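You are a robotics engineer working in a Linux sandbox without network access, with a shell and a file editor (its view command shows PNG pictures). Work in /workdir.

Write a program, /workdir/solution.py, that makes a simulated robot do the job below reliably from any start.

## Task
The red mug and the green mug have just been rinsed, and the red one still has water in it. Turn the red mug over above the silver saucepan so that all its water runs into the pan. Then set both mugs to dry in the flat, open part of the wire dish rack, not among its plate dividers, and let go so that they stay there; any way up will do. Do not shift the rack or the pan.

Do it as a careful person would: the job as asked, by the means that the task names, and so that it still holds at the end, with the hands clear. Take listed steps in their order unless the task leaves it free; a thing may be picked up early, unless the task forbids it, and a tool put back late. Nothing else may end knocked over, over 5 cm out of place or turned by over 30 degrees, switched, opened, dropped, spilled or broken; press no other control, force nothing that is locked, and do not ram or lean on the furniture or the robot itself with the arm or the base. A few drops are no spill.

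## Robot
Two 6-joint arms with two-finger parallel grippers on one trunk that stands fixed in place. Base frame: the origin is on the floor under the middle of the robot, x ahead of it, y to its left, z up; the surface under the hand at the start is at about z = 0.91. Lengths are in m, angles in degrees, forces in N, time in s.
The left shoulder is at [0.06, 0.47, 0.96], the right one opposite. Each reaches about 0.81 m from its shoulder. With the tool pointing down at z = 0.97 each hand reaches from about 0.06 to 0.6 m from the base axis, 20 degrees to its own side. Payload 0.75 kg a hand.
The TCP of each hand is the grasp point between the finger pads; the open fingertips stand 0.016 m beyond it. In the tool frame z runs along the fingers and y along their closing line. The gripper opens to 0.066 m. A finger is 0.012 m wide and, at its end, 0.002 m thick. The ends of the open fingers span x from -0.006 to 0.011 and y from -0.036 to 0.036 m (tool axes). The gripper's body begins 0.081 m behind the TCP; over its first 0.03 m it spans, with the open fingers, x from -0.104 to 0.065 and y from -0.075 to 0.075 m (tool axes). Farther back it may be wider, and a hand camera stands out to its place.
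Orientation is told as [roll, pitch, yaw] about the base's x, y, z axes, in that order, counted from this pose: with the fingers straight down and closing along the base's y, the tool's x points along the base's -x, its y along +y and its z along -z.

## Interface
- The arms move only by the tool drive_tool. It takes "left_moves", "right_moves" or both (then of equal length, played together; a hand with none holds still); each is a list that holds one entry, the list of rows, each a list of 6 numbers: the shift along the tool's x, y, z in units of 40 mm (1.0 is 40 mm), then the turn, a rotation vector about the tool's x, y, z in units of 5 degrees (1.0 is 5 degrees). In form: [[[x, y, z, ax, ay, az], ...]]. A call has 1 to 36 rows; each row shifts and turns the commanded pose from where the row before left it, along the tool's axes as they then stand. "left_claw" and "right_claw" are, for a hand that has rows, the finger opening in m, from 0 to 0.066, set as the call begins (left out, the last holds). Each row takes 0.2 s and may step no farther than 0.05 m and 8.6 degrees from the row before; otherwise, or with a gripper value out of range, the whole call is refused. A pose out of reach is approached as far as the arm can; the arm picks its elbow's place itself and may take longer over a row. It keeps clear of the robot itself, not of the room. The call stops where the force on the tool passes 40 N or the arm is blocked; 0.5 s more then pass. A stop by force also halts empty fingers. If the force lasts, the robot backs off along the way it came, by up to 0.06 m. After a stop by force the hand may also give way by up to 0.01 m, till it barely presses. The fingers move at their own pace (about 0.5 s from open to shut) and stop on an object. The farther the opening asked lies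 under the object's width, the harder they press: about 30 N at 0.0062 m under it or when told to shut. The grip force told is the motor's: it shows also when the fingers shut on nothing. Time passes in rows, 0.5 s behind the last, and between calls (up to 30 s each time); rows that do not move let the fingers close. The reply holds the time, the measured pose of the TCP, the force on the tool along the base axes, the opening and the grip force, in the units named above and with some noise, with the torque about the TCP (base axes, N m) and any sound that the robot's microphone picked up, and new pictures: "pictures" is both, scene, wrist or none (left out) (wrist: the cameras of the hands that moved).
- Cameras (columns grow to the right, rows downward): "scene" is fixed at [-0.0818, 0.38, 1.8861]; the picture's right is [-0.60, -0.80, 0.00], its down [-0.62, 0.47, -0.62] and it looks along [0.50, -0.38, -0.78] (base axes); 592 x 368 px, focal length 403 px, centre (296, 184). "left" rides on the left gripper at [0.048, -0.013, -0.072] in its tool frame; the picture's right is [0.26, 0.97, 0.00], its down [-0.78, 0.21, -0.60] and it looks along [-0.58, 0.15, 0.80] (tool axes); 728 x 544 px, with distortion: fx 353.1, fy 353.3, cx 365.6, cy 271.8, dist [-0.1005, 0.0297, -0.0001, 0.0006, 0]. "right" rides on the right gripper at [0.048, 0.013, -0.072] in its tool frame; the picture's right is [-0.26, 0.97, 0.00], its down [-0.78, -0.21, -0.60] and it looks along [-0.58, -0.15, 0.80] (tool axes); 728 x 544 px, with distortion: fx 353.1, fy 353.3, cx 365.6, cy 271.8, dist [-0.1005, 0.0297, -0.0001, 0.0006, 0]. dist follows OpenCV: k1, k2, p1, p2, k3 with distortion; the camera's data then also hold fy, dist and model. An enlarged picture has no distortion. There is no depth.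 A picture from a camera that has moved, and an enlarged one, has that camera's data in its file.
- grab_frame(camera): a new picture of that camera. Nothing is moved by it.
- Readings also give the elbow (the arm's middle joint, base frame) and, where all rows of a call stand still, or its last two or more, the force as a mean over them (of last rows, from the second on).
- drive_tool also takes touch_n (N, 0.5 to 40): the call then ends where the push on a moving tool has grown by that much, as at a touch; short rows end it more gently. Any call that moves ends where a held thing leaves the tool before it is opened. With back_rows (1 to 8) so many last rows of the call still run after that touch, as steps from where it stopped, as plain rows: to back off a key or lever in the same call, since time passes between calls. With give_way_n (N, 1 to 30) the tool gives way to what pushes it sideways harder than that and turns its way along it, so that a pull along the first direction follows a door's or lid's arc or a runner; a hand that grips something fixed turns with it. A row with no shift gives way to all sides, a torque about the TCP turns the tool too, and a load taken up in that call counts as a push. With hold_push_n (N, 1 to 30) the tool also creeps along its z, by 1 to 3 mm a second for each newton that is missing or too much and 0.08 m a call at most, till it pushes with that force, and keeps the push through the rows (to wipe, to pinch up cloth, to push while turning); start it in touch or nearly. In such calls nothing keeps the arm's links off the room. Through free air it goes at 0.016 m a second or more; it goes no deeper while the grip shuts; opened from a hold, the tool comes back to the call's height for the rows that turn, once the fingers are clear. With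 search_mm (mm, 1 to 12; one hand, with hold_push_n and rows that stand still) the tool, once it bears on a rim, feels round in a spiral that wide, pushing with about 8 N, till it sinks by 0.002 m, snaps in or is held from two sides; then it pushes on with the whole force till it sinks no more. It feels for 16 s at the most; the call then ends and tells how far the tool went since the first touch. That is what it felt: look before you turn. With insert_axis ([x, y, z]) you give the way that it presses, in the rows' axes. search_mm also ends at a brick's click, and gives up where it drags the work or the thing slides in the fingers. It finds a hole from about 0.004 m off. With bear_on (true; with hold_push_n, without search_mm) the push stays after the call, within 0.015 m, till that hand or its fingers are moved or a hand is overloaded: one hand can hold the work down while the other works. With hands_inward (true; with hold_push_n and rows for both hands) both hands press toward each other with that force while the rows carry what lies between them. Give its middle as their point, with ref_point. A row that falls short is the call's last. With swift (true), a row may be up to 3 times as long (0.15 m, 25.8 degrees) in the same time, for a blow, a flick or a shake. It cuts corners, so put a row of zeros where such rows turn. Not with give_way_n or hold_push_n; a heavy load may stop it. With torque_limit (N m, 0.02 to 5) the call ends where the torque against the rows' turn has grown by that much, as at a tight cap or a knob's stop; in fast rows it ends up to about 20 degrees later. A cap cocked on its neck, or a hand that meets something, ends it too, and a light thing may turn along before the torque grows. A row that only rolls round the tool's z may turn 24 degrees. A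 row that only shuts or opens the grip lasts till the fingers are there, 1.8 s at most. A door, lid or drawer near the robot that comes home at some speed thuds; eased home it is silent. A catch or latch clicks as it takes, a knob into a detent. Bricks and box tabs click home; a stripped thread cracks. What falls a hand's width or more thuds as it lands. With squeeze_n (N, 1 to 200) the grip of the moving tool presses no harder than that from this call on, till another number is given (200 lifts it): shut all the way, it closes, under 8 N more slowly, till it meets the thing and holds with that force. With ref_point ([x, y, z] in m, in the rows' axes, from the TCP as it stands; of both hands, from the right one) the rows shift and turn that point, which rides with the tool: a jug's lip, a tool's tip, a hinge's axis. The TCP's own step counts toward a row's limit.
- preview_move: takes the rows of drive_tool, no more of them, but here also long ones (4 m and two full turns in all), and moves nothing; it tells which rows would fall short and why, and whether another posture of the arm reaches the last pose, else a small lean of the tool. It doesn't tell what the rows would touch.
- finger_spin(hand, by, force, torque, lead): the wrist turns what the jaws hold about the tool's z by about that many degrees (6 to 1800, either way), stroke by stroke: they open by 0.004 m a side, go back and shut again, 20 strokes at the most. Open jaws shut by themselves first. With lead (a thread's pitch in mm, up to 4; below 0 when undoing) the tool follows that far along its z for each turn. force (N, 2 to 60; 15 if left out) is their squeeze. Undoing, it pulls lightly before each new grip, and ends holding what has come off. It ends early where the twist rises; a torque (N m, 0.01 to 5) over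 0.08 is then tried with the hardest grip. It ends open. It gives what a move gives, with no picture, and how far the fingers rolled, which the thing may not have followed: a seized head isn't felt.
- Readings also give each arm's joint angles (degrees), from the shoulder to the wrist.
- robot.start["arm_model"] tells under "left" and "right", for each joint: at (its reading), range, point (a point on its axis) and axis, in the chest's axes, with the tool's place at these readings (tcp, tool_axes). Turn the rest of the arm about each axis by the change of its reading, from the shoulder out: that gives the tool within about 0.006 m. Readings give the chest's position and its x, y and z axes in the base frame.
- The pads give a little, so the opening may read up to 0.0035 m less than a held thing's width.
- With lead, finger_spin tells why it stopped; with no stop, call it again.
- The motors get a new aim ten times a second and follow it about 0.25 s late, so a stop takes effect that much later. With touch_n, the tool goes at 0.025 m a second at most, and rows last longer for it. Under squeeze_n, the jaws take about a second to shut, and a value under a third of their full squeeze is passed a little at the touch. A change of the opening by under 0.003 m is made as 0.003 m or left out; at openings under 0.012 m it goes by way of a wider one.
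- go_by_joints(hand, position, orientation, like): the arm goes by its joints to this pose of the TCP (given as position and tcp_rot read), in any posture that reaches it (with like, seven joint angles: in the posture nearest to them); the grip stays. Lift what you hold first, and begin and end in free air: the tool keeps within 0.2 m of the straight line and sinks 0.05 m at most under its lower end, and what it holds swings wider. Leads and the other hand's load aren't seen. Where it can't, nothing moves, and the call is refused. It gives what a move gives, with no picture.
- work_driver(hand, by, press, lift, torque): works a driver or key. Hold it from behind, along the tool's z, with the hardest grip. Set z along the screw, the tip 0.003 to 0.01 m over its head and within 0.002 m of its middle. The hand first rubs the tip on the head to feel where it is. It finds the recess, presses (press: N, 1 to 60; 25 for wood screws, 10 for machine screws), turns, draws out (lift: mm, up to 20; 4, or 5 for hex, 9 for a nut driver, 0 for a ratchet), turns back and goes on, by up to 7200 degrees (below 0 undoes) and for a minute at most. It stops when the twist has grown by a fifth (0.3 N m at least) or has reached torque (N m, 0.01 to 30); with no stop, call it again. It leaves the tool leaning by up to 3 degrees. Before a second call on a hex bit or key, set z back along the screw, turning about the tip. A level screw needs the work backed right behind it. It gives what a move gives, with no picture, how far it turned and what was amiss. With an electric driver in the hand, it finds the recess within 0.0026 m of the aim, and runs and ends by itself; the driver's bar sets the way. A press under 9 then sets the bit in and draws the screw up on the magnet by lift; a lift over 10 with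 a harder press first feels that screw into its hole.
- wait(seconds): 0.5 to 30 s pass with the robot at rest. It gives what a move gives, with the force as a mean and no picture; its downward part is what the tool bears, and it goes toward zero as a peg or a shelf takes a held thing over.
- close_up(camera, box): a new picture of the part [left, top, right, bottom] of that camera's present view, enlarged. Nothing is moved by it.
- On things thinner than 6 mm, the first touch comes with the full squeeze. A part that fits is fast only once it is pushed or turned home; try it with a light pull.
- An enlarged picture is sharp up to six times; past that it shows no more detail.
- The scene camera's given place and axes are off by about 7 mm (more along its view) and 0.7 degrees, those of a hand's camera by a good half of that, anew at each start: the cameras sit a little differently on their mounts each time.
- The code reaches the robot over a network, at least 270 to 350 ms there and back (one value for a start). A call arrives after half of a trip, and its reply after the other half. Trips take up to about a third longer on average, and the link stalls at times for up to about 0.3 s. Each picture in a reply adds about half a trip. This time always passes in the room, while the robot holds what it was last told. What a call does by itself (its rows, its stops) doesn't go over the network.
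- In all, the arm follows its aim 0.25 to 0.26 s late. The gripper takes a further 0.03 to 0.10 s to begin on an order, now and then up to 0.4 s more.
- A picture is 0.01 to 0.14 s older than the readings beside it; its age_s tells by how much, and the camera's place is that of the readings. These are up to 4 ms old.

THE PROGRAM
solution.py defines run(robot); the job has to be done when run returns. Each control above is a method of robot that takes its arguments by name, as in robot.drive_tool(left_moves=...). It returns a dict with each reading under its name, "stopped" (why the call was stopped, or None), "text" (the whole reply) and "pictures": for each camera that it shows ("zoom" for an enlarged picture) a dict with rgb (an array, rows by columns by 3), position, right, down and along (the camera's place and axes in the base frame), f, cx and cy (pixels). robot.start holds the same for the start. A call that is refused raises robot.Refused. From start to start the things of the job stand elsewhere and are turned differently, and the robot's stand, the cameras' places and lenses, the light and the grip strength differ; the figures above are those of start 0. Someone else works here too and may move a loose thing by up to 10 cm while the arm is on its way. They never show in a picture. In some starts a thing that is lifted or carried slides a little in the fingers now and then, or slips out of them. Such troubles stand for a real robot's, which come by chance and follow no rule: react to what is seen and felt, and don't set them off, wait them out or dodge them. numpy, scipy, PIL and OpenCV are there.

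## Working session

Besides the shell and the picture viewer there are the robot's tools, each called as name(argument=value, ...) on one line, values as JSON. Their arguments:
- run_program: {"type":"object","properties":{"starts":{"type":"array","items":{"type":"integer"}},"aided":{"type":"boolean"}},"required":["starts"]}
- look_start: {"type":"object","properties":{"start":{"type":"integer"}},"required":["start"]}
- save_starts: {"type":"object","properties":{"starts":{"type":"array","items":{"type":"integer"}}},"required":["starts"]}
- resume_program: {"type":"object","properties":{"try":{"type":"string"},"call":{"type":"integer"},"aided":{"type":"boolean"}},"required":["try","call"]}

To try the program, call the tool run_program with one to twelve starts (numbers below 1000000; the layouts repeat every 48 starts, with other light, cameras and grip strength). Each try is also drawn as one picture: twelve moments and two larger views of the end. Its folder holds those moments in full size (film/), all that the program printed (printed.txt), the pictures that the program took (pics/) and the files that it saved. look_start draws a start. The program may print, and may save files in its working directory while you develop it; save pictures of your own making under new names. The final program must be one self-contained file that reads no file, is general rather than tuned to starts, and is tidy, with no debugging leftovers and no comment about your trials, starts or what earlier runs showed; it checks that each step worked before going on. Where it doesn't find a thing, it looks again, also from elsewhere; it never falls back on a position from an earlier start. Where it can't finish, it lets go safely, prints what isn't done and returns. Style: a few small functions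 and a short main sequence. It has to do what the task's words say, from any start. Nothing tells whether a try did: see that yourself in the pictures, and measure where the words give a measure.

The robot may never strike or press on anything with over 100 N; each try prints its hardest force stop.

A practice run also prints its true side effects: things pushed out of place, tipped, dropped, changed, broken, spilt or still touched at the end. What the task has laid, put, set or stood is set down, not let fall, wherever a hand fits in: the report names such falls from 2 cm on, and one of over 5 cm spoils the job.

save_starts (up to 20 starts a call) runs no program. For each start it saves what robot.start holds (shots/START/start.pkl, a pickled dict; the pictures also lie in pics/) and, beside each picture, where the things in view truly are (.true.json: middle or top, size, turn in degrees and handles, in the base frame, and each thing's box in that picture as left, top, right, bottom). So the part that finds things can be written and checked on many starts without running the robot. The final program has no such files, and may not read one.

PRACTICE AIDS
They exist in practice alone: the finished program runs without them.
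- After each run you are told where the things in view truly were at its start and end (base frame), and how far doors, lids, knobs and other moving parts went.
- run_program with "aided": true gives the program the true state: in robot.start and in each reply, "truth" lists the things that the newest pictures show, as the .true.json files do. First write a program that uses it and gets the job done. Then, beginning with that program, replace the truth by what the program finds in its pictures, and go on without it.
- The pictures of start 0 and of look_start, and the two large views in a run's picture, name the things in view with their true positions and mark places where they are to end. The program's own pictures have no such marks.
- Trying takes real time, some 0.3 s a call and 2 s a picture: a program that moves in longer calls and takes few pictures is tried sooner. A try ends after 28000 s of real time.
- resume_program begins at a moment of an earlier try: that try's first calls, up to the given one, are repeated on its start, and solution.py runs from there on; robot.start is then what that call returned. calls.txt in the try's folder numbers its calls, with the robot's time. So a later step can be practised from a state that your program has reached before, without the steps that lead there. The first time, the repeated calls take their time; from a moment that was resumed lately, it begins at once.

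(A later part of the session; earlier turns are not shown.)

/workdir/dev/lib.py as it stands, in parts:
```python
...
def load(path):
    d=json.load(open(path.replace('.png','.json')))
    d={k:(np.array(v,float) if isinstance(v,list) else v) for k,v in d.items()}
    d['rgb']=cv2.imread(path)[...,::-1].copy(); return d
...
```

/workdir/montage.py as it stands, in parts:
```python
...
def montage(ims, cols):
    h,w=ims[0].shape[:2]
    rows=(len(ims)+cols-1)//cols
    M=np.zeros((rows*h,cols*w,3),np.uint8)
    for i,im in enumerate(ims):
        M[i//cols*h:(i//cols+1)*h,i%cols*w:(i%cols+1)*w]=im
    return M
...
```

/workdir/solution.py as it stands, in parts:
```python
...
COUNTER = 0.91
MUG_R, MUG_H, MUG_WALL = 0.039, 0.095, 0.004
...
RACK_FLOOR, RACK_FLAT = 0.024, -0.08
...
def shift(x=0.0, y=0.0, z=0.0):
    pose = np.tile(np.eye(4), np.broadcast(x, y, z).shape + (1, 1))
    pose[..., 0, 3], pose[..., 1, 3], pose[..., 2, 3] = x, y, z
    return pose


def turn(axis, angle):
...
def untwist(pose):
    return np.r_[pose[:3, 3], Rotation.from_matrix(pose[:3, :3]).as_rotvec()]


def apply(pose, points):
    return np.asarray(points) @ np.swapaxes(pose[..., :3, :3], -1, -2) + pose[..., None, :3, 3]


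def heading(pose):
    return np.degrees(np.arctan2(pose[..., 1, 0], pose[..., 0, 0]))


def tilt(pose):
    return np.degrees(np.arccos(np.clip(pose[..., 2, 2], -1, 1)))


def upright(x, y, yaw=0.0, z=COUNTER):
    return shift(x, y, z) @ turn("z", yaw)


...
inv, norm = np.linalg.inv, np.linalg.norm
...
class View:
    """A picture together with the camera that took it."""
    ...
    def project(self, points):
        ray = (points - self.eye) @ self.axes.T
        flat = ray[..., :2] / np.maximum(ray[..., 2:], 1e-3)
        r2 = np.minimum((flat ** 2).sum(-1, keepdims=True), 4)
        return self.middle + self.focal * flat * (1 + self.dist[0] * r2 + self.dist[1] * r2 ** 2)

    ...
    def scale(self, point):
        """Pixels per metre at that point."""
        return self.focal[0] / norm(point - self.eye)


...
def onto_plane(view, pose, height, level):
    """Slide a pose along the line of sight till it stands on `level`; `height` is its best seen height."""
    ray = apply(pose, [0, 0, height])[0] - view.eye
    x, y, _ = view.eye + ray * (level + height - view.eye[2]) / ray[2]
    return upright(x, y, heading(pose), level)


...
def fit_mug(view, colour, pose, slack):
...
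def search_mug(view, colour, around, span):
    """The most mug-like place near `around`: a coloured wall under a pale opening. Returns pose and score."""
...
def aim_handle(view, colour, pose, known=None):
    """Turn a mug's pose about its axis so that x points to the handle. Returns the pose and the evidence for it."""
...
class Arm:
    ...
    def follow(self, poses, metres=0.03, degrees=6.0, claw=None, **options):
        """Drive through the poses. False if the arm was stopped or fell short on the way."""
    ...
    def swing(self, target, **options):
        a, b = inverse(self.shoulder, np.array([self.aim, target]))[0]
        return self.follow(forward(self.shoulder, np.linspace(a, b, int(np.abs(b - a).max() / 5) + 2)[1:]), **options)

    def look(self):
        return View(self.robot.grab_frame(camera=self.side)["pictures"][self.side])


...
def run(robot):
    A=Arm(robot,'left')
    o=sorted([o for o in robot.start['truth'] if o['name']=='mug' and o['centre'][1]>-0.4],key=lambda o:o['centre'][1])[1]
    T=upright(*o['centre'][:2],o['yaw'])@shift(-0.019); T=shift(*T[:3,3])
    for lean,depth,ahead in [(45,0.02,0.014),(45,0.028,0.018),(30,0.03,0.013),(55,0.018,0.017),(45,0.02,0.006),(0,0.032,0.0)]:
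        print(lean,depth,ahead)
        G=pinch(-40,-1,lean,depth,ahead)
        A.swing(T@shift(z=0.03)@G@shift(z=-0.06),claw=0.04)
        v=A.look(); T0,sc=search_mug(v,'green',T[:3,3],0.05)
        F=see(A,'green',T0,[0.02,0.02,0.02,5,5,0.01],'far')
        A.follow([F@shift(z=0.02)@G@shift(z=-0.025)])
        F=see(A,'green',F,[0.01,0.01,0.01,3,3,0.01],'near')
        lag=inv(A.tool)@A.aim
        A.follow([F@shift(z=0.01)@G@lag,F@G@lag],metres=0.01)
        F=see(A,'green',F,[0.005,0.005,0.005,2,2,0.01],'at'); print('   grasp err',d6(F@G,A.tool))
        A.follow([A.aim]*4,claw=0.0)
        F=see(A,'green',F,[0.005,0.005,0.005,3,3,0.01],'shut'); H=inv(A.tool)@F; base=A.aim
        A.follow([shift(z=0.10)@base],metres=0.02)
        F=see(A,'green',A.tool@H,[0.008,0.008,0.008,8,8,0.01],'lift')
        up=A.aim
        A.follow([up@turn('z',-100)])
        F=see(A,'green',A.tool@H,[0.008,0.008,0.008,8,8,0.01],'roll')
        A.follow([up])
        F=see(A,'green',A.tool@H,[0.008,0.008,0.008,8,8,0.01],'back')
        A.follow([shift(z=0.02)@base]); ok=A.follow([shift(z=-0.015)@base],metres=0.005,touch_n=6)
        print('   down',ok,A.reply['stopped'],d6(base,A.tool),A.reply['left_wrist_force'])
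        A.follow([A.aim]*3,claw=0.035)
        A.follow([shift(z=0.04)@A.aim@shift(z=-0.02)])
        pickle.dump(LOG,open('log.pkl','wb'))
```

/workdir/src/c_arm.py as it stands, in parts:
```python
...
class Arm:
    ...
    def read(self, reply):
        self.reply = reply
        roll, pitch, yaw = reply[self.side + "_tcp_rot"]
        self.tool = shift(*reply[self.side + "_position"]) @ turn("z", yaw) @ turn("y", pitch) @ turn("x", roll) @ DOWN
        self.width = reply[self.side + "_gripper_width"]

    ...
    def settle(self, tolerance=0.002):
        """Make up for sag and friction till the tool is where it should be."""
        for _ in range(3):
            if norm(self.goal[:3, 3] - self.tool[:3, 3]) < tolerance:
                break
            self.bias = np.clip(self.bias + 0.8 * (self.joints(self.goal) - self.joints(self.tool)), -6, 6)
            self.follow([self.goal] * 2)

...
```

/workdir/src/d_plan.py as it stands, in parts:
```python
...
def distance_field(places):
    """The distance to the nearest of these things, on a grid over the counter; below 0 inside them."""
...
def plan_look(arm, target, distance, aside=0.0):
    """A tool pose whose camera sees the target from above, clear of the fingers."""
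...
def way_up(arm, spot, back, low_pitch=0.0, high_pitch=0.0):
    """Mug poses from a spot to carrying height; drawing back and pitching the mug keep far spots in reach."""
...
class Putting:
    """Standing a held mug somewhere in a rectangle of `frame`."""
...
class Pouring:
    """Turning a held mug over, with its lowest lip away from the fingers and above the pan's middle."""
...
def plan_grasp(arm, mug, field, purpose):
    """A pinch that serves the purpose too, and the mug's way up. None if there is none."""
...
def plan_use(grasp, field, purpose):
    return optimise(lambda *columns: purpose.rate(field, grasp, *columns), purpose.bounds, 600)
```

```bash
cd /workdir; cat > src/e_job.py <<'E'

# ---------------------------------------------------------------- handling the mugs

OPEN, RELEASED = 0.042, 0.03


class Unfinished(Exception):
    pass


def without(places, name):
    return {other: pose for other, pose in places.items() if other != name}


def holds(arm):
    return arm.width > 0.0015


def inspect_mug(arm, colour, places):
    arm.swing(plan_look(arm, apply(places[colour], [0, 0, 0.06])[0], 0.27), claw=OPEN)
    view = arm.look()
    pose, score = search_mug(view, colour, np.r_[places[colour][:2, 3], COUNTER], 0.14)
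    pose, matched, total = fit_mug(view, colour, pose, [0.02, 0.02, 0.02, 3, 3, 0.01])
    pose, evidence = aim_handle(view, colour, onto_plane(view, pose, MUG_H, COUNTER))
    print("inspect", colour, "%.2f" % score, matched, total, pose[:2, 3], heading(pose).round(), "%.2f" % evidence)
    return pose


def reach_into(arm, colour, mug, grasp, back):
    """Bring the open fingers astride the rim, steering by the hand's camera. Returns the mug's pose."""
    arm.swing(way_up(arm, mug, back)[-1] @ grasp, claw=OPEN)
    for stage, slack in ((3, [0.02, 0.02, 0.02, 3, 3, 0.01]), (2, [0.008, 0.008, 0.008, 2, 2, 0.01])):
        arm.follow(way_up(arm, mug, back)[stage:stage + 1] @ grasp)
        arm.settle(0.005)
        view = arm.look()
        if stage == 3:
            mug = search_mug(view, colour, mug[:3, 3], 0.04)[0] @ turn("z", heading(mug))
        old = mug
        mug, matched, total = fit_mug(view, colour, mug, slack)
        print("  stage", stage, matched, total, rel(old, mug), mug[:3, 3], "%.1f" % tilt(mug))
    arm.follow(way_up(arm, mug, back)[1::-1] @ grasp, metres=0.012)
    arm.settle()
    print("  at", d6(arm.goal, arm.tool))
    return mug


def in_hand(arm, colour, grasp, tag):
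    view = arm.look()
    mug, matched, total = fit_mug(view, colour, arm.tool @ inv(grasp), [0.006, 0.006, 0.006, 6, 6, 0.01])
    print("  hand", tag, matched, total, rel(arm.tool @ inv(grasp), mug), "w", arm.width, "lag", d6(arm.goal, arm.tool), arm.bias.round(1), TRUTH(mug))
    return inv(mug) @ arm.tool


def pick_up(arm, colour, places, purpose):
    places[colour] = inspect_mug(arm, colour, places)
    plan = plan_grasp(arm, places[colour], distance_field(without(places, colour)), purpose)
    print("plan", DEBUG["least"].round(1), DEBUG["best"].round(2))
    if plan is None:
        return None
    grasp, back = plan
    mug = reach_into(arm, colour, places[colour], grasp, back)
    in_hand(arm, colour, grasp, "open")
    arm.follow([arm.goal] * 4, claw=0.0)
    in_hand(arm, colour, grasp, "shut")
    arm.follow(way_up(arm, mug, back)[1:] @ grasp, metres=0.015)
    arm.settle(0.005)
    in_hand(arm, colour, grasp, "up")
    return grasp


def carry(arm, mug, grasp):
    return arm.swing(mug @ grasp, level=grasp[2, :3])


def put_down(arm, colour, grasp, places, putting):
    plan = plan_use(grasp, distance_field(without(places, colour)), putting)
    print("put", DEBUG["least"].round(1), DEBUG["best"].round(2))
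    if plan is None:
        return False
    path = putting.path(grasp, *plan)
    carry(arm, path[-1], grasp)
    arm.settle(0.005)
    in_hand(arm, colour, grasp, "hover")
    arm.follow(path[-2:0:-1] @ grasp, metres=0.015)
    arm.settle(0.004)
    sag = arm.bias
    for depth in np.arange(-0.015, 0.06, 0.006):
        before = arm.tool[2, 3]
        arm.bias = sag * np.clip(1 - (depth + 0.009) / 0.024, 0, 1)
        arm.follow([shift(z=-min(depth, max(0, depth - 0.015))) @ path[0] @ grasp], metres=0.004)
        print("   down %.3f" % depth, ((arm.tool - path[0] @ grasp)[:3, 3] * 1000).round(1), ((arm.tool - arm.aim)[:3, 3] * 1000).round(1), arm.reply[arm.side + "_wrist_force"])
        if before - arm.tool[2, 3] < 0.0015 and arm.tool[2, 3] > arm.aim[2, 3] + 0.004:
            break
    in_hand(arm, colour, grasp, "down")
    arm.follow([arm.goal] * 3, claw=RELEASED)
    in_hand(arm, colour, grasp, "open")
    arm.follow(path[1:] @ grasp, metres=0.02)
    places[colour] = upright(*path[0][:2, 3], heading(path[0]), putting.frame[2, 3])
    print("  placed", places[colour][:3, 3], heading(places[colour]).round())
    return True


def pour(arm, grasp, places):
    pouring = Pouring(arm, places["pan"])
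    plan = plan_use(grasp, None, pouring)
    print("pour", DEBUG["least"].round(1), DEBUG["best"].round(2))
    path = pouring.path(grasp, *plan, steps=59)
    carry(arm, path[0], grasp)
    arm.settle(0.005)
    for first in range(1, 59, 4):
        arm.follow(path[first:first + 4] @ grasp)
        arm.robot.close_up(camera="scene", box=BOX(places["pan"]))
        in_hand(arm, "red", grasp, "tilt %.0f" % tilt(path[min(first + 3, 58)]))
    arm.robot.wait(seconds=2)
    arm.follow(path[::-2] @ grasp)
    in_hand(arm, "red", grasp, "back")


def rack_zone(arm, rack):
    flat = rack @ shift(0, RACK_FLAT, RACK_FLOOR)
    toward = np.sign(apply(inv(flat), arm.shoulder)[0, 0])
    return Putting(arm, flat, 0.15, 0.03, lambda x, y: -2 * toward * x)


def run(robot):
    left, right = Arm(robot, "left"), Arm(robot, "right")
    places = PLACES(robot)
    left.swing(left.aside)
    grasp = pick_up(right, "red", places, Pouring(right, places["pan"]))
    pour(right, grasp, places)
    todo = ["green"]
    if not put_down(right, "red", grasp, places, rack_zone(right, places["rack"])):
        todo.append("red")
        middle = upright(*(places["red"][:2, 3] + places["green"][:2, 3]) / 2)
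        put_down(right, "red", grasp, places, Putting(right, middle, 0.03, 0.15, lambda x, y: -2 * y))
    right.swing(right.aside)
    for colour in todo:
        grasp = pick_up(left, colour, places, rack_zone(left, places["rack"]))
        put_down(left, colour, grasp, places, rack_zone(left, places["rack"]))
    left.swing(plan_look(left, apply(places["rack"], [0, 0, 0.05])[0], 0.42))
    left.look()
    left.swing(left.aside)
E
cat > dev/tail.py <<'E'


import pickle
np.set_printoptions(suppress=True,linewidth=200,precision=3)
def d6(A,B):
    s=untwist(inv(A)@B); return np.r_[s[:3]*1000,np.degrees(s[3:])].round(1)
def rel(A,B):
    a,b=A@shift(z=MUG_H),B@shift(z=MUG_H); D=inv(a)@b
    return np.r_[D[:3,3]*1000,np.degrees(D[:2,2])].round(1)
def true_things(T):
    out={}
    mugs=sorted([o for o in T if o['name']=='mug' and o['centre'][1]>-0.4],key=lambda o:o['centre'][1])
    for c,o in zip(('red','green'),mugs): out[c]=upright(*o['centre'][:2],o['yaw'])@shift(-0.019)
    for o in T:
        if o['name']=='saucepan': out['pan']=upright(*o['centre'][:2],o['yaw'])@shift(-0.0825)
        if o['name']=='dish rack' and 'top' in o: out['rack']=upright(*o['top'][:2],o['yaw'])@shift(0,0.083)
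    return out
LOG=[]
class Proxy:
    def __init__(s,r): s.r=r; s.start=r.start; s.Refused=r.Refused; LOG.append(('start',{},r.start))
    def __getattr__(s,n):
        def call(**k):
            r=getattr(s.r,n)(**k); LOG.append((n,k,r))
            if 'sound' in r['text'] or 'heard' in r['text']: print('SOUND',r['t'],[l for l in r['text'].split('\n') if 'sound' in l or 'heard' in l])
            return r
        return call
def TRUTH(mug):
    T=LOG[-1][2].get('truth') or []
    return [{k:v for k,v in o.items() if k not in('name','size','box')} for o in T if o['name']=='mug' and norm(np.array(o['centre'])-apply(mug,[0,0,0.047])[0])<0.07]
def PLACES(robot):
    a=Arm(robot,'left'); 
    return true_things(robot.start['truth'])
def BOX(T):
    v=View(LOG[0][2]['pictures']['scene']); c=T[:3,3]+[0,0,0.15]; u=v.project(c); h=0.17*v.scale(c)
    return [int(max(0,u[0]-h)),int(max(0,u[1]-h)),int(min(592,u[0]+h)),int(min(368,u[1]+h))]
_run=run
def run(robot):
    try: _run(Proxy(robot))
    finally: pickle.dump(LOG,open('log.pkl','wb'))
E
cat src/*.py dev/tail.py > solution.py; python3 -c "import solution"
```

```text
(no output)
```

run_program(starts=[12], aided=true)

```text
start 12: the program ran to its end; ended at 193 s after 122 calls; force stops 0; side effects: none; picture: runs/008_start12/film.png
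truly, at the start (base frame, m): mug middle [0.361, -0.196, 0.957], turned -177.0 degrees; saucepan middle [0.652, -0.3, 0.977], turned 0.0 degrees; dish rack top [0.587, 0.05, 0.934], turned -90.0 degrees; mug middle [0.402, 0.173, 0.957], turned -1.0 degrees; tumbler middle [0.6, -0.525, 0.956], turned -90.0 degrees; mug middle [0.61, -0.66, 0.957], turned -120.0 degrees
truly, at the end (base frame, m): mug middle [0.594, -0.085, 0.981], turned -165.0 degrees; saucepan middle [0.652, -0.3, 0.977], turned 0.0 degrees; dish rack top [0.587, 0.05, 0.934], turned -90.0 degrees; mug middle [0.611, 0.168, 0.981], turned -55.0 degrees; mug middle [0.43, -0.918, 0.957], turned -90.0 degrees
}]
  placed [ 0.603 -0.076  0.934] -141.0
inspect green 0.87 141 214 [0.371 0.178] -4.0 0.04
plan [1.6 1.4 1.9 2.7 1.8 2.7 2.  6.9 6.9] [ 64.38  -0.43  22.35   0.    -0.14   0.01 -10.69   0.     0.    15.11]
  stage 3 99 191 [ 1.8 -3.5 -0.6  2.1 -2.1] [0.379 0.184 0.91 ] 3.0
  stage 2 89 184 [ 1.1 -0.5  0.4  0.4 -0.2] [0.38  0.183 0.91 ] 3.4
  at [-1.4  0.7  1.   0.1  0.  -0.5]
  hand open 69 204 [ 2.2 -2.2 -0.3  0.   0.2] w 0.0421 lag [-1.4  0.7  1.   0.1  0.  -0.5] [ 0.3 -0.1  0.4 -0.4 -0.6 -0.1] [{'centre': [0.402, 0.173, 0.957], 'yaw': -1.0, 'tilt': 0, 'foot_top_z': [0.91, 1.005], 'handles': [[0.455, 0.172, 0.965]]}]
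  hand shut 68 207 [ 2.8 -1.7  0.8  0.6 -1.1] w 0.0043 lag [-1.1  0.5  1.3  0.1 -0.2 -0.6] [ 0.3 -0.1  0.4 -0.4 -0.6 -0.1] [{'centre': [0.402, 0.174, 0.958], 'yaw': -2.0, 'tilt': 1, 'foot_top_z': [0.91, 1.007], 'handles': [[0.456, 0.171, 0.966]]}]
  hand up 81 208 [ 2.5 -2.   1.3 -0.2 -1.2] w 0.0043 lag [-0.4 -1.2  0.5 -0.1  0.1  0.1] [ 0.2 -0.3 -0.8 -0.2 -0.1  0.3] [{'centre': [0.402, 0.172, 1.114], 'yaw': -2.0, 'tilt': 2, 'foot_top_z': [1.065, 1.164], 'handles': [[0.455, 0.17, 1.122]]}]
put [1.7 1.3 1.9 2.8] [-0.14  0.01 -4.15  0.03  0.   11.42]
  hand hover 74 207 [ 2.6 -1.4  0.6  0.3 -1.1] w 0.0043 lag [ 2.1  1.1  3.4 -0.1  0.2  0.1] [ 0.2 -2.6 -2.  -0.4 -0.7  0.3] [{'centre': [0.573, 0.186, 1.125], 'yaw': -56.0, 'tilt': 13, 'foot_top_z': [1.063, 1.186], 'handles': [[0.601, 0.143, 1.142]]}]
   down -0.015 [ 0.4  0.3 14. ] [ 0.1  1.8 -8. ] [-29.2, 18.2, -15.2]
   down -0.009 [ 1.6 -0.7  5. ] [  1.2   0.9 -11. ] [13.3, -8.1, 5.7]
   down -0.003 [ 2.4 -1.2 -3.8] [  2.    0.  -12.1] [22.3, -13.0, 11.4]
   down 0.003 [ 2.2 -1.2 -3.8] [ 1.9 -0.4 -7.3] [3.8, -1.8, 1.9]
   down 0.009 [ 1.5 -0.7 -4. ] [ 1.3 -0.3 -5.7] [24.2, -14.9, 15.6]
   down 0.015 [ 1.5 -0.7 -4. ] [ 1.5 -0.7 -4. ] [22.6, -14.7, 15.8]
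   down 0.021 [ 1.  -0.6 -3.9] [ 1.  -0.6  2.1] [-0.3, -1.0, 4.7]
   down 0.027 [ 0.8 -1.4 -4.3] [ 0.8 -1.4  7.7] [19.4, -12.6, 20.4]
  hand down 81 207 [ 2.9 -1.8  1.3  0.7 -1.3] w 0.0043 lag [-4.2 -0.8 -6.6 -0.3 -0.4  0. ] [-0. -0. -0. -0. -0. -0.] [{'centre': [0.608, 0.166, 0.983], 'yaw': -55.0, 'tilt': 3, 'foot_top_z': [0.933, 1.033], 'handles': [[0.639, 0.122, 0.991]]}]
  hand open 78 207 [2.9 3.  0.1 0.8 1.4] w 0.0304 lag [-4.3 -0.7 -6.5 -0.3 -0.4  0. ] [-0. -0. -0. -0. -0. -0.] [{'centre': [0.611, 0.168, 0.981], 'yaw': -55.0, 'tilt': 0, 'foot_top_z': [0.934, 1.029], 'handles': [[0.641, 0.124, 0.989]]}]
  placed [0.596 0.187 0.934] -57.0
```

View /workdir/runs/008_start12/film.png

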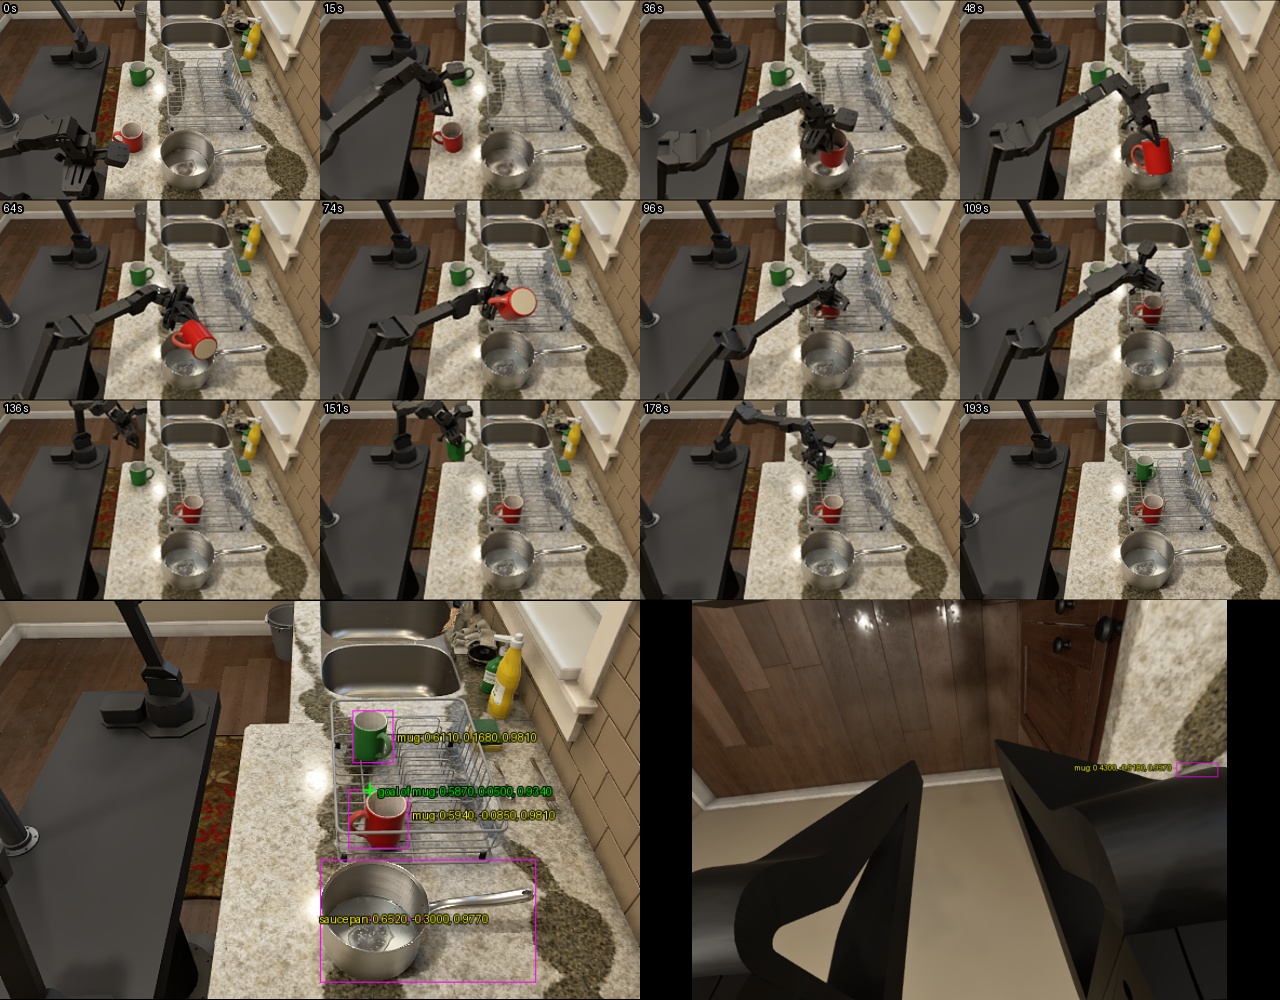

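```bash
cd /workdir; cut -c1-330 runs/008_start12/printed.txt | head -60; cat montage.py
```

```text
inspect red 0.87 97 214 [ 0.376 -0.193] -176.0 0.38
plan [ 2.2  2.5  1.6  2.9  4.1  2.7  3.3  5.  10.1] [-25.85  -0.61  24.54   0.    72.59  23.3  115.64  46.52   0.  ]
  stage 3 63 117 [24.6 -3.9  5.4  0.1 -0.1] [ 0.377 -0.201  0.915] 0.2
  stage 2 69 136 [-0.5 -0.1 -0.3 -0.3  0.9] [ 0.377 -0.199  0.915] 0.7
  at [-0.1 -1.  -0.   0.2 -0.3  0.1]
  hand open 61 173 [-0.1 -1.8 -0.9  0.3 -0.2] w 0.0421 lag [-0.1 -1.  -0.   0.2 -0.3  0.1] [-0.2  0.1  0.4  0.3 -0.3 -0.2] [{'centre': [0.361, -0.196, 0.957], 'yaw': -177.0, 'tilt': 0, 'foot_top_z': [0.91, 1.005], 'handles': [[0.308, -0.198, 0.965]]}]
  hand shut 57 178 [-2.3 -1.6 -1.7 -1.  -0. ] w 0.0055 lag [ 0.2 -0.8  0.2  0.3 -0.1  0.1] [-0.2  0.1  0.4  0.3 -0.3 -0.2] [{'centre': [0.363, -0.195, 0.958], 'yaw': -180.0, 'tilt': 1, 'foot_top_z': [0.91, 1.006], 'handles': [[0.309, -0.195, 0.966]]}]
  hand up 55 178 [-1.7 -1.3 -0.7  0.2 -0.6] w 0.0055 lag [ 2.2 -0.4  3.8  0.5  0.7 -0.3] [-0.2 -0.1 -0.5  0.4 -0.3 -0.1] [{'centre': [0.362, -0.195, 1.103], 'yaw': -180.0, 'tilt': 1, 'foot_top_z': [1.055, 1.151], 'handles': [[0.309, -0.196, 1.111]]}]
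pour [2.2 2.5 1.6 2.9] [ 73.73  19.97 115.16  47.47   0.  ]
  hand tilt 10 71 179 [-1.8 -0.8 -0.8  0.7 -0.2] w 0.0055 lag [ 0.1  2.3  2.7 -0.4  0.7 -0. ] [-0.2 -0.1 -0.5  0.4 -0.3 -0.1] [{'centre': [0.565, -0.346, 1.106], 'yaw': 149.0, 'tilt': 10, 'foot_top_z': [1.048, 1.164], 'handles': [[0.519, -0.317, 1.108]]}]
  hand tilt 20 65 178 [-1.4 -1.5 -0.8  0.5 -1. ] w 0.0055 lag [-0.6  1.4  0.6 -0.6  0.3  0.1] [-0.2 -0.1 -0.5  0.4 -0.3 -0.1] [{'centre': [0.565, -0.354, 1.106], 'yaw': 156.0, 'tilt': 20, 'foot_top_z': [1.04, 1.173], 'handles': [[0.517, -0.329, 1.104]]}]
  hand tilt 30 79 179 [-1.5 -1.4 -1.   1.  -0.5] w 0.0055 lag [-0.9  2.8  1.7 -0.6  0.5  0.3] [-0.2 -0.1 -0.5  0.4 -0.3 -0.1] [{'centre': [0.568, -0.36, 1.101], 'yaw': 163.0, 'tilt': 30, 'foot_top_z': [1.03, 1.173], 'handles': [[0.517, -0.341, 1.096]]}]
  hand tilt 40 73 179 [-1.7 -0.7 -0.5  0.8 -0.4] w 0.0055 lag [-1.6  1.8 -0.5 -1.   0.2  0.5] [-0.2 -0.1 -0.5  0.4 -0.3 -0.1] [{'centre': [0.569, -0.364, 1.099], 'yaw': 171.0, 'tilt': 40, 'foot_top_z': [1.026, 1.173], 'handles': [[0.517, -0.351, 1.093]]}]
  hand tilt 50 66 179 [-2.  -0.4 -0.5  0.7 -0.2] w 0.0055 lag [-0.7  0.9  0.1 -1.1  0.   0.4] [-0.2 -0.1 -0.5  0.4 -0.3 -0.1] [{'centre': [0.57, -0.368, 1.097], 'yaw': 178.0, 'tilt': 50, 'foot_top_z': [1.024, 1.169], 'handles': [[0.517, -0.36, 1.09]]}]
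  hand tilt 60 68 179 [-1.4 -0.9 -0.3  0.6  0. ] w 0.0055 lag [-1.3  0.9  0.6 -1.1 -0.1  0.7] [-0.2 -0.1 -0.5  0.4 -0.3 -0.1] [{'centre': [0.572, -0.368, 1.094], 'yaw': -176.0, 'tilt': 59, 'foot_top_z': [1.026, 1.162], 'handles': [[0.518, -0.365, 1.088]]}]
  hand tilt 70 73 179 [-2.1 -0.   0.1  0.6  0.2] w 0.0055 lag [-2.3  2.1  0.1 -1.2 -0.1  0.8] [-0.2 -0.1 -0.5  0.4 -0.3 -0.1] [{'centre': [0.573, -0.365, 1.09], 'yaw': -171.0, 'tilt': 69, 'foot_top_z': [1.029, 1.151], 'handles': [[0.519, -0.367, 1.086]]}]
  hand tilt 80 77 179 [-2.1  0.1 -0.1  0.5  0.4] w 0.0055 lag [-2.6  1.5  1.  -1.2 -0.2  1. ] [-0.2 -0.1 -0.5  0.4 -0.3 -0.1] [{'centre': [0.575, -0.363, 1.086], 'yaw': -167.0, 'tilt': 79, 'foot_top_z': [1.034, 1.137], 'handles': [[0.521, -0.367, 1.083]]}]
  hand tilt 90 78 180 [-2.4  0.5 -0.1  0.4  0.8] w 0.0055 lag [-3.2  4.5  2.7 -1.3 -0.4  0.5] [-0.2 -0.1 -0.5  0.4 -0.3 -0.1] [{'centre': [0.575, -0.358, 1.096], 'yaw': -165.0, 'tilt': 89, 'foot_top_z': [1.054, 1.137], 'handles': [[0.521, -0.365, 1.097]]}]
  hand tilt 100 71 180 [-2.5  0.8 -0.2 -0.1  1.1] w 0.0051 lag [-3.7  4.7  2.8 -1.2 -0.5  0.6] [-0.2 -0.1 -0.5  0.4 -0.3 -0.1] [{'centre': [0.575, -0.352, 1.114], 'yaw': -165.0, 'tilt': 98, 'foot_top_z': [1.064, 1.165], 'handles': [[0.521, -0.359, 1.118]]}]
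  hand tilt 110 71 180 [-2.5  0.7  0.5  0.8  1.3] w 0.0051 lag [-4.6  5.1  1.9 -1.1 -0.8  0. ] [-0.2 -0.1 -0.5  0.4 -0.3 -0.1] [{'centre': [0.573, -0.343, 1.143], 'yaw': -165.0, 'tilt': 109, 'foot_top_z': [1.082, 1.205], 'handles': [[0.52, -0.349, 1.15]]}]
  hand tilt 120 68 180 [-2.4  0.8  0.3  0.4  1.3] w 0.0051 lag [-4.8  4.9  2.4 -1.1 -0.7  0.3] [-0.2 -0.1 -0.5  0.4 -0.3 -0.1] [{'centre': [0.571, -0.334, 1.18], 'yaw': -168.0, 'tilt': 119, 'foot_top_z': [1.111, 1.249], 'handles': [[0.518, -0.339, 1.188]]}]
  hand tilt 130 69 180 [-1.8  1.5 -0.3  0.3  1.2] w 0.0051 lag [-5.7  3.7  1.1 -1.2 -0.8  0.3] [-0.2 -0.1 -0.5  0.4 -0.3 -0.1] [{'centre': [0.568, -0.322, 1.214], 'yaw': -172.0, 'tilt': 129, 'foot_top_z': [1.141, 1.287], 'handles': [[0.514, -0.324, 1.222]]}]
  hand tilt 140 75 180 [-2.3  0.6  0.1  0.4  1.8] w 0.0051 lag [-4.1  1.   0.6 -0.9 -0.9  0.4] [-0.2 -0.1 -0.5  0.4 -0.3 -0.1] [{'centre': [0.564, -0.31, 1.243], 'yaw': -177.0, 'tilt': 139, 'foot_top_z': [1.169, 1.318], 'handles': [[0.51, -0.309, 1.252]]}]
  hand tilt 145 73 180 [-1.8  1.1  0.2  0.5  1.5] w 0.0051 lag [-4.7  1.4  0.4 -0.7 -0.8  0.9] [-0.2 -0.1 -0.5  0.4 -0.3 -0.1] [{'centre': [0.562, -0.304, 1.255], 'yaw': -179.0, 'tilt': 144, 'foot_top_z': [1.181, 1.328], 'handles': [[0.509, -0.301, 1.262]]}]
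  hand back 57 179 [-1.  -1.4 -1.   0.8 -0.3] w 0.0051 lag [ 2.3  7.9 21.5  1.   1.6 -1.3] [-0.2 -0.1 -0.5  0.4 -0.3 -0.1] [{'centre': [0.57, -0.333, 1.088], 'yaw': 143.0, 'tilt': 1, 'foot_top_z': [1.039, 1.136], 'handles': [[0.528, -0.301, 1.096]]}]
put [0.8 0.5 0.8 2.6] [ 0.13  0.01 14.81  0.   12.   26.08]
  hand hover 52 179 [-2.4 -0.4 -0.6  1.6 -1.2] w 0.0051 lag [ 3.7 -2.7  0.7  0.5  0.7 -0. ] [-0.2 -0.1 -0.5  0.4 -0.3 -0.1] [{'centre': [0.579, -0.093, 1.113], 'yaw': -144.0, 'tilt': 27, 'foot_top_z': [1.043, 1.182], 'handles': [[0.537, -0.123, 1.096]]}]
   down -0.015 [ 0.5 -0.5 16. ] [ 1.1 -2.2 -7.9] [-19.8, -11.3, -8.5]
   down -0.009 [ 3.6 -0.3  1.5] [  4.   -2.1 -16.4] [22.4, 13.0, 9.5]
   down -0.003 [ 4.  -0.8  1.1] [ 4.1 -2.2 -8.6] [19.7, 10.2, 8.6]
   down 0.003 [ 4.1 -1.3  0.9] [ 4.2 -2.3 -3.6] [24.4, 11.4, 13.3]
   down 0.009 [ 2.1 -1.1  1.6] [ 2.1 -1.6 -0.6] [-21.9, -11.8, -7.0]
   down 0.015 [ 4.  -2.1  0.2] [ 4.  -2.1  0.2] [23.9, 11.2, 15.8]
   down 0.021 [ 5.  -3.4 -1.1] [ 5.  -3.4  4.9] [24.9, 11.9, 16.5]
  hand down 55 179 [-3.3  0.6  2.1 -1.8  2. ] w 0.0055 lag [-3.2 -6.3 -3.4  0.9 -0.6  0.5] [ 0. -0. -0.  0.  0.  0.] [{'centre': [0.588, -0.087, 0.983], 'yaw': -146.0, 'tilt': 11, 'foot_top_z': [0.925, 1.042], 'handles': [[0.543, -0.118, 0.981]]}]
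  hand open 19 176 [-0.9  7.8 -2.8 -0.4  2.6] w 0.0304 lag [-0.7 -2.   0.3  0.4 -0.1  0.2] [ 0. -0. -0.  0.  0.  0.] [{'centre': [0.594, -0.085, 0.982], 'yaw': -162.0, 'tilt': 2, 'foot_top_z': [0.933, 1.031], 'handles': [[0.543, -0.102, 0.988]]}]
  placed [ 0.603 -0.076  0.934] -141.0
inspect green 0.87 141 214 [0.371 0.178] -4.0 0.04
plan [1.6 1.4 1.9 2.7 1.8 2.7 2.  6.9 6.9] [ 64.38  -0.43  22.35   0.    -0.14   0.01 -10.69   0.     0.    15.11]
  stage 3 99 191 [ 1.8 -3.5 -0.6  2.1 -2.1] [0.379 0.184 0.91 ] 3.0
  stage 2 89 184 [ 1.1 -0.5  0.4  0.4 -0.2] [0.38  0.183 0.91 ] 3.4
  at [-1.4  0.7  1.   0.1  0.  -0.5]
  hand open 69 204 [ 2.2 -2.2 -0.3  0.   0.2] w 0.0421 lag [-1.4  0.7  1.   0.1  0.  -0.5] [ 0.3 -0.1  0.4 -0.4 -0.6 -0.1] [{'centre': [0.402, 0.173, 0.957], 'yaw': -1.0, 'tilt': 0, 'foot_top_z': [0.91, 1.005], 'handles': [[0.455, 0.172, 0.965]]}]
  hand shut 68 207 [ 2.8 -1.7  0.8  0.6 -1.1] w 0.0043 lag [-1.1  0.5  1.3  0.1 -0.2 -0.6] [ 0.3 -0.1  0.4 -0.4 -0.6 -0.1] [{'centre': [0.402, 0.174, 0.958], 'yaw': -2.0, 'tilt': 1, 'foot_top_z': [0.91, 1.007], 'handles': [[0.456, 0.171, 0.966]]}]
  hand up 81 208 [ 2.5 -2.   1.3 -0.2 -1.2] w 0.0043 lag [-0.4 -1.2  0.5 -0.1  0.1  0.1] [ 0.2 -0.3 -0.8 -0.2 -0.1  0.3] [{'centre': [0.402, 0.172, 1.114], 'yaw': -2.0, 'tilt': 2, 'foot_top_z': [1.065, 1.164], 'handles': [[0.455, 0.17, 1.122]]}]
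put [1.7 1.3 1.9 2.8] [-0.14  0.01 -4.15  0.03  0.   11.42]
  hand hover 74 207 [ 2.6 -1.4  0.6  0.3 -1.1] w 0.0043 lag [ 2.1  1.1  3.4 -0.1  0.2  0.1] [ 0.2 -2.6 -2.  -0.4 -0.7  0.3] [{'centre': [0.573, 0.186, 1.125], 'yaw': -56.0, 'tilt': 13, 'foot_top_z': [1.063, 1.186], 'handles': [[0.601, 0.143, 1.142]]}]
   down -0.015 [ 0.4  0.3 14. ] [ 0.1  1.8 -8. ] [-29.2, 18.2, -15.2]
   down -0.009 [ 1.6 -0.7  5. ] [  1.2   0.9 -11. ] [13.3, -8.1, 5.7]
   down -0.003 [ 2.4 -1.2 -3.8] [  2.    0.  -12.1] [22.3, -13.0, 11.4]
   down 0.003 [ 2.2 -1.2 -3.8] [ 1.9 -0.4 -7.3] [3.8, -1.8, 1.9]
   down 0.009 [ 1.5 -0.7 -4. ] [ 1.3 -0.3 -5.7] [24.2, -14.9, 15.6]
   down 0.015 [ 1.5 -0.7 -4. ] [ 1.5 -0.7 -4. ] [22.6, -14.7, 15.8]
   down 0.021 [ 1.  -0.6 -3.9] [ 1.  -0.6  2.1] [-0.3, -1.0, 4.7]
   down 0.027 [ 0.8 -1.4 -4.3] [ 0.8 -1.4  7.7] [19.4, -12.6, 20.4]
  hand down 81 207 [ 2.9 -1.8  1.3  0.7 -1.3] w 0.0043 lag [-4.2 -0.8 -6.6 -0.3 -0.4  0. ] [-0. -0. -0. -0. -0. -0.] [{'centre': [0.608, 0.166, 0.983], 'yaw': -55.0, 'tilt': 3, 'foot_top_z': [0.933, 1.033], 'handles': [[0.639, 0.122, 0.991]]}]
  hand open 78 207 [2.9 3.  0.1 0.8 1.4] w 0.0304 lag [-4.3 -0.7 -6.5 -0.3 -0.4  0. ] [-0. -0. -0. -0. -0. -0.] [{'centre': [0.611, 0.168, 0.981], 'yaw': -55.0, 'tilt': 0, 'foot_top_z': [0.934, 1.029], 'handles': [[0.641, 0.124, 0.989]]}]
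  placed [0.596 0.187 0.934] -57.0
import sys, numpy as np, cv2, pickle
def montage(ims, cols):
    h,w=ims[0].shape[:2]
    rows=(len(ims)+cols-1)//cols
    M=np.zeros((rows*h,cols*w,3),np.uint8)
    for i,im in enumerate(ims):
        M[i//cols*h:(i//cols+1)*h,i%cols*w:(i%cols+1)*w]=im
    return M
if __name__=='__main__':
    out=sys.argv[1]; cam=sys.argv[2]; ims=[]
    for s in sys.argv[3:]:
        im=pickle.load(open(f'shots/{s}/start.pkl','rb'))['pictures'][cam]['rgb'][...,::-1].copy()
        cv2.putText(im,s,(5,25),0,0.9,(0,255,255),2); ims.append(im)
    cv2.imwrite(out,montage(ims,3))
```

```bash
cd /workdir; cat > /tmp/t.py <<'E'
exec(open('/workdir/dev/lib.py').read())
L=pickle.load(open('runs/008_start12/log.pkl','rb'))
z=[r['pictures']['zoom']['rgb'][...,::-1] for n,k,r in L if n=='close_up']
cv2.imwrite('v/a.png',montage([cv2.resize(a,None,fx=0.8,fy=0.8)[:,60:-60] for a in z[3:15]],4))
h=[r['pictures']['right']['rgb'][...,::-1] for n,k,r in L if n=='grab_frame' and 'right' in r['pictures']]
cv2.imwrite('v/b.png',montage([cv2.resize(a,None,fx=0.5,fy=0.5) for a in h[0:6]+h[10:20]],4))
print([r['text'] for n,k,r in L if n=='wait'][0])
print(L[0][2]['truth'])
E
python3 /tmp/t.py
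```

```text
t: 77.3
left_position: [0.1012, 0.7066, 1.1573]
left_tcp_rot: [-0.4, 1.2, 80.1]
left_wrist_force: [0.3, -1.0, -0.1]
left_mean force: [-0.15, -0.59, -0.26]
left_torque: [0.01, -0.01, 0.01]
left_gripper_width: 0.0659
left_gripper_force: 0.0
left_joint angles: [-80.5, -18.9, 0.0, 90.6, 0.4, 109.4, -0.3]
left_elbow: [0.0531, 0.4301, 1.2631]
right_position: [0.5827, -0.2548, 1.2284]
right_tcp_rot: [-143.0, 44.3, 1.6]
right_wrist_force: [0.0, 1.0, 0.0]
right_mean force: [0.95, 1.58, 0.75]
right_torque: [0.35, 0.0, -0.09]
right_gripper_width: 0.0051
right_gripper_force: 31.8
right_joint angles: [39.1, 37.5, 0.0, 61.6, -125.3, 91.0, -47.9]
right_elbow: [0.2381, -0.3249, 1.162]
chest position: [-0.0001, 0.0, 0.9599]
chest axes: [[1.0, 0.0, -0.0001], [0.0, 1.0, 0.0], [0.0001, 0.0, 1.0]]
[{'name': 'mug', 'centre': [0.361, -0.196, 0.957], 'size': [0.116, 0.078, 0.095], 'yaw': -177.0, 'tilt': 0, 'foot_top_z': [0.91, 1.005], 'handles': [[0.308, -0.198, 0.965]]}, {'name': 'saucepan', 'centre': [0.652, -0.3, 0.977], 'size': [0.345, 0.18, 0.133], 'yaw': 0.0, 'tilt': 0, 'foot_top_z': [0.91, 1.043], 'handles': [[0.762, -0.3, 1.026]]}, {'name': 'dish rack', 'top': [0.587, 0.05, 0.934], 'size': [0.38, 0.134], 'yaw': -90.0}, {'name': 'mug', 'centre': [0.402, 0.173, 0.957], 'size': [0.116, 0.078, 0.095], 'yaw': -1.0, 'tilt': 0, 'foot_top_z': [0.91, 1.005], 'handles': [[0.455, 0.172, 0.965]]}, {'name': 'tumbler', 'centre': [0.6, -0.525, 0.956], 'size': [0.08, 0.078, 0.092], 'yaw': -90.0, 'tilt': 0, 'foot_top_z': [0.91, 1.002]}, {'name': 'mug', 'centre': [0.61, -0.66, 0.957], 'size': [0.116, 0.078, 0.095], 'yaw': -120.0, 'tilt': 0, 'foot_top_z': [0.91, 1.005], 'handles': [[0.583, -0.706, 0.965]]}]
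```

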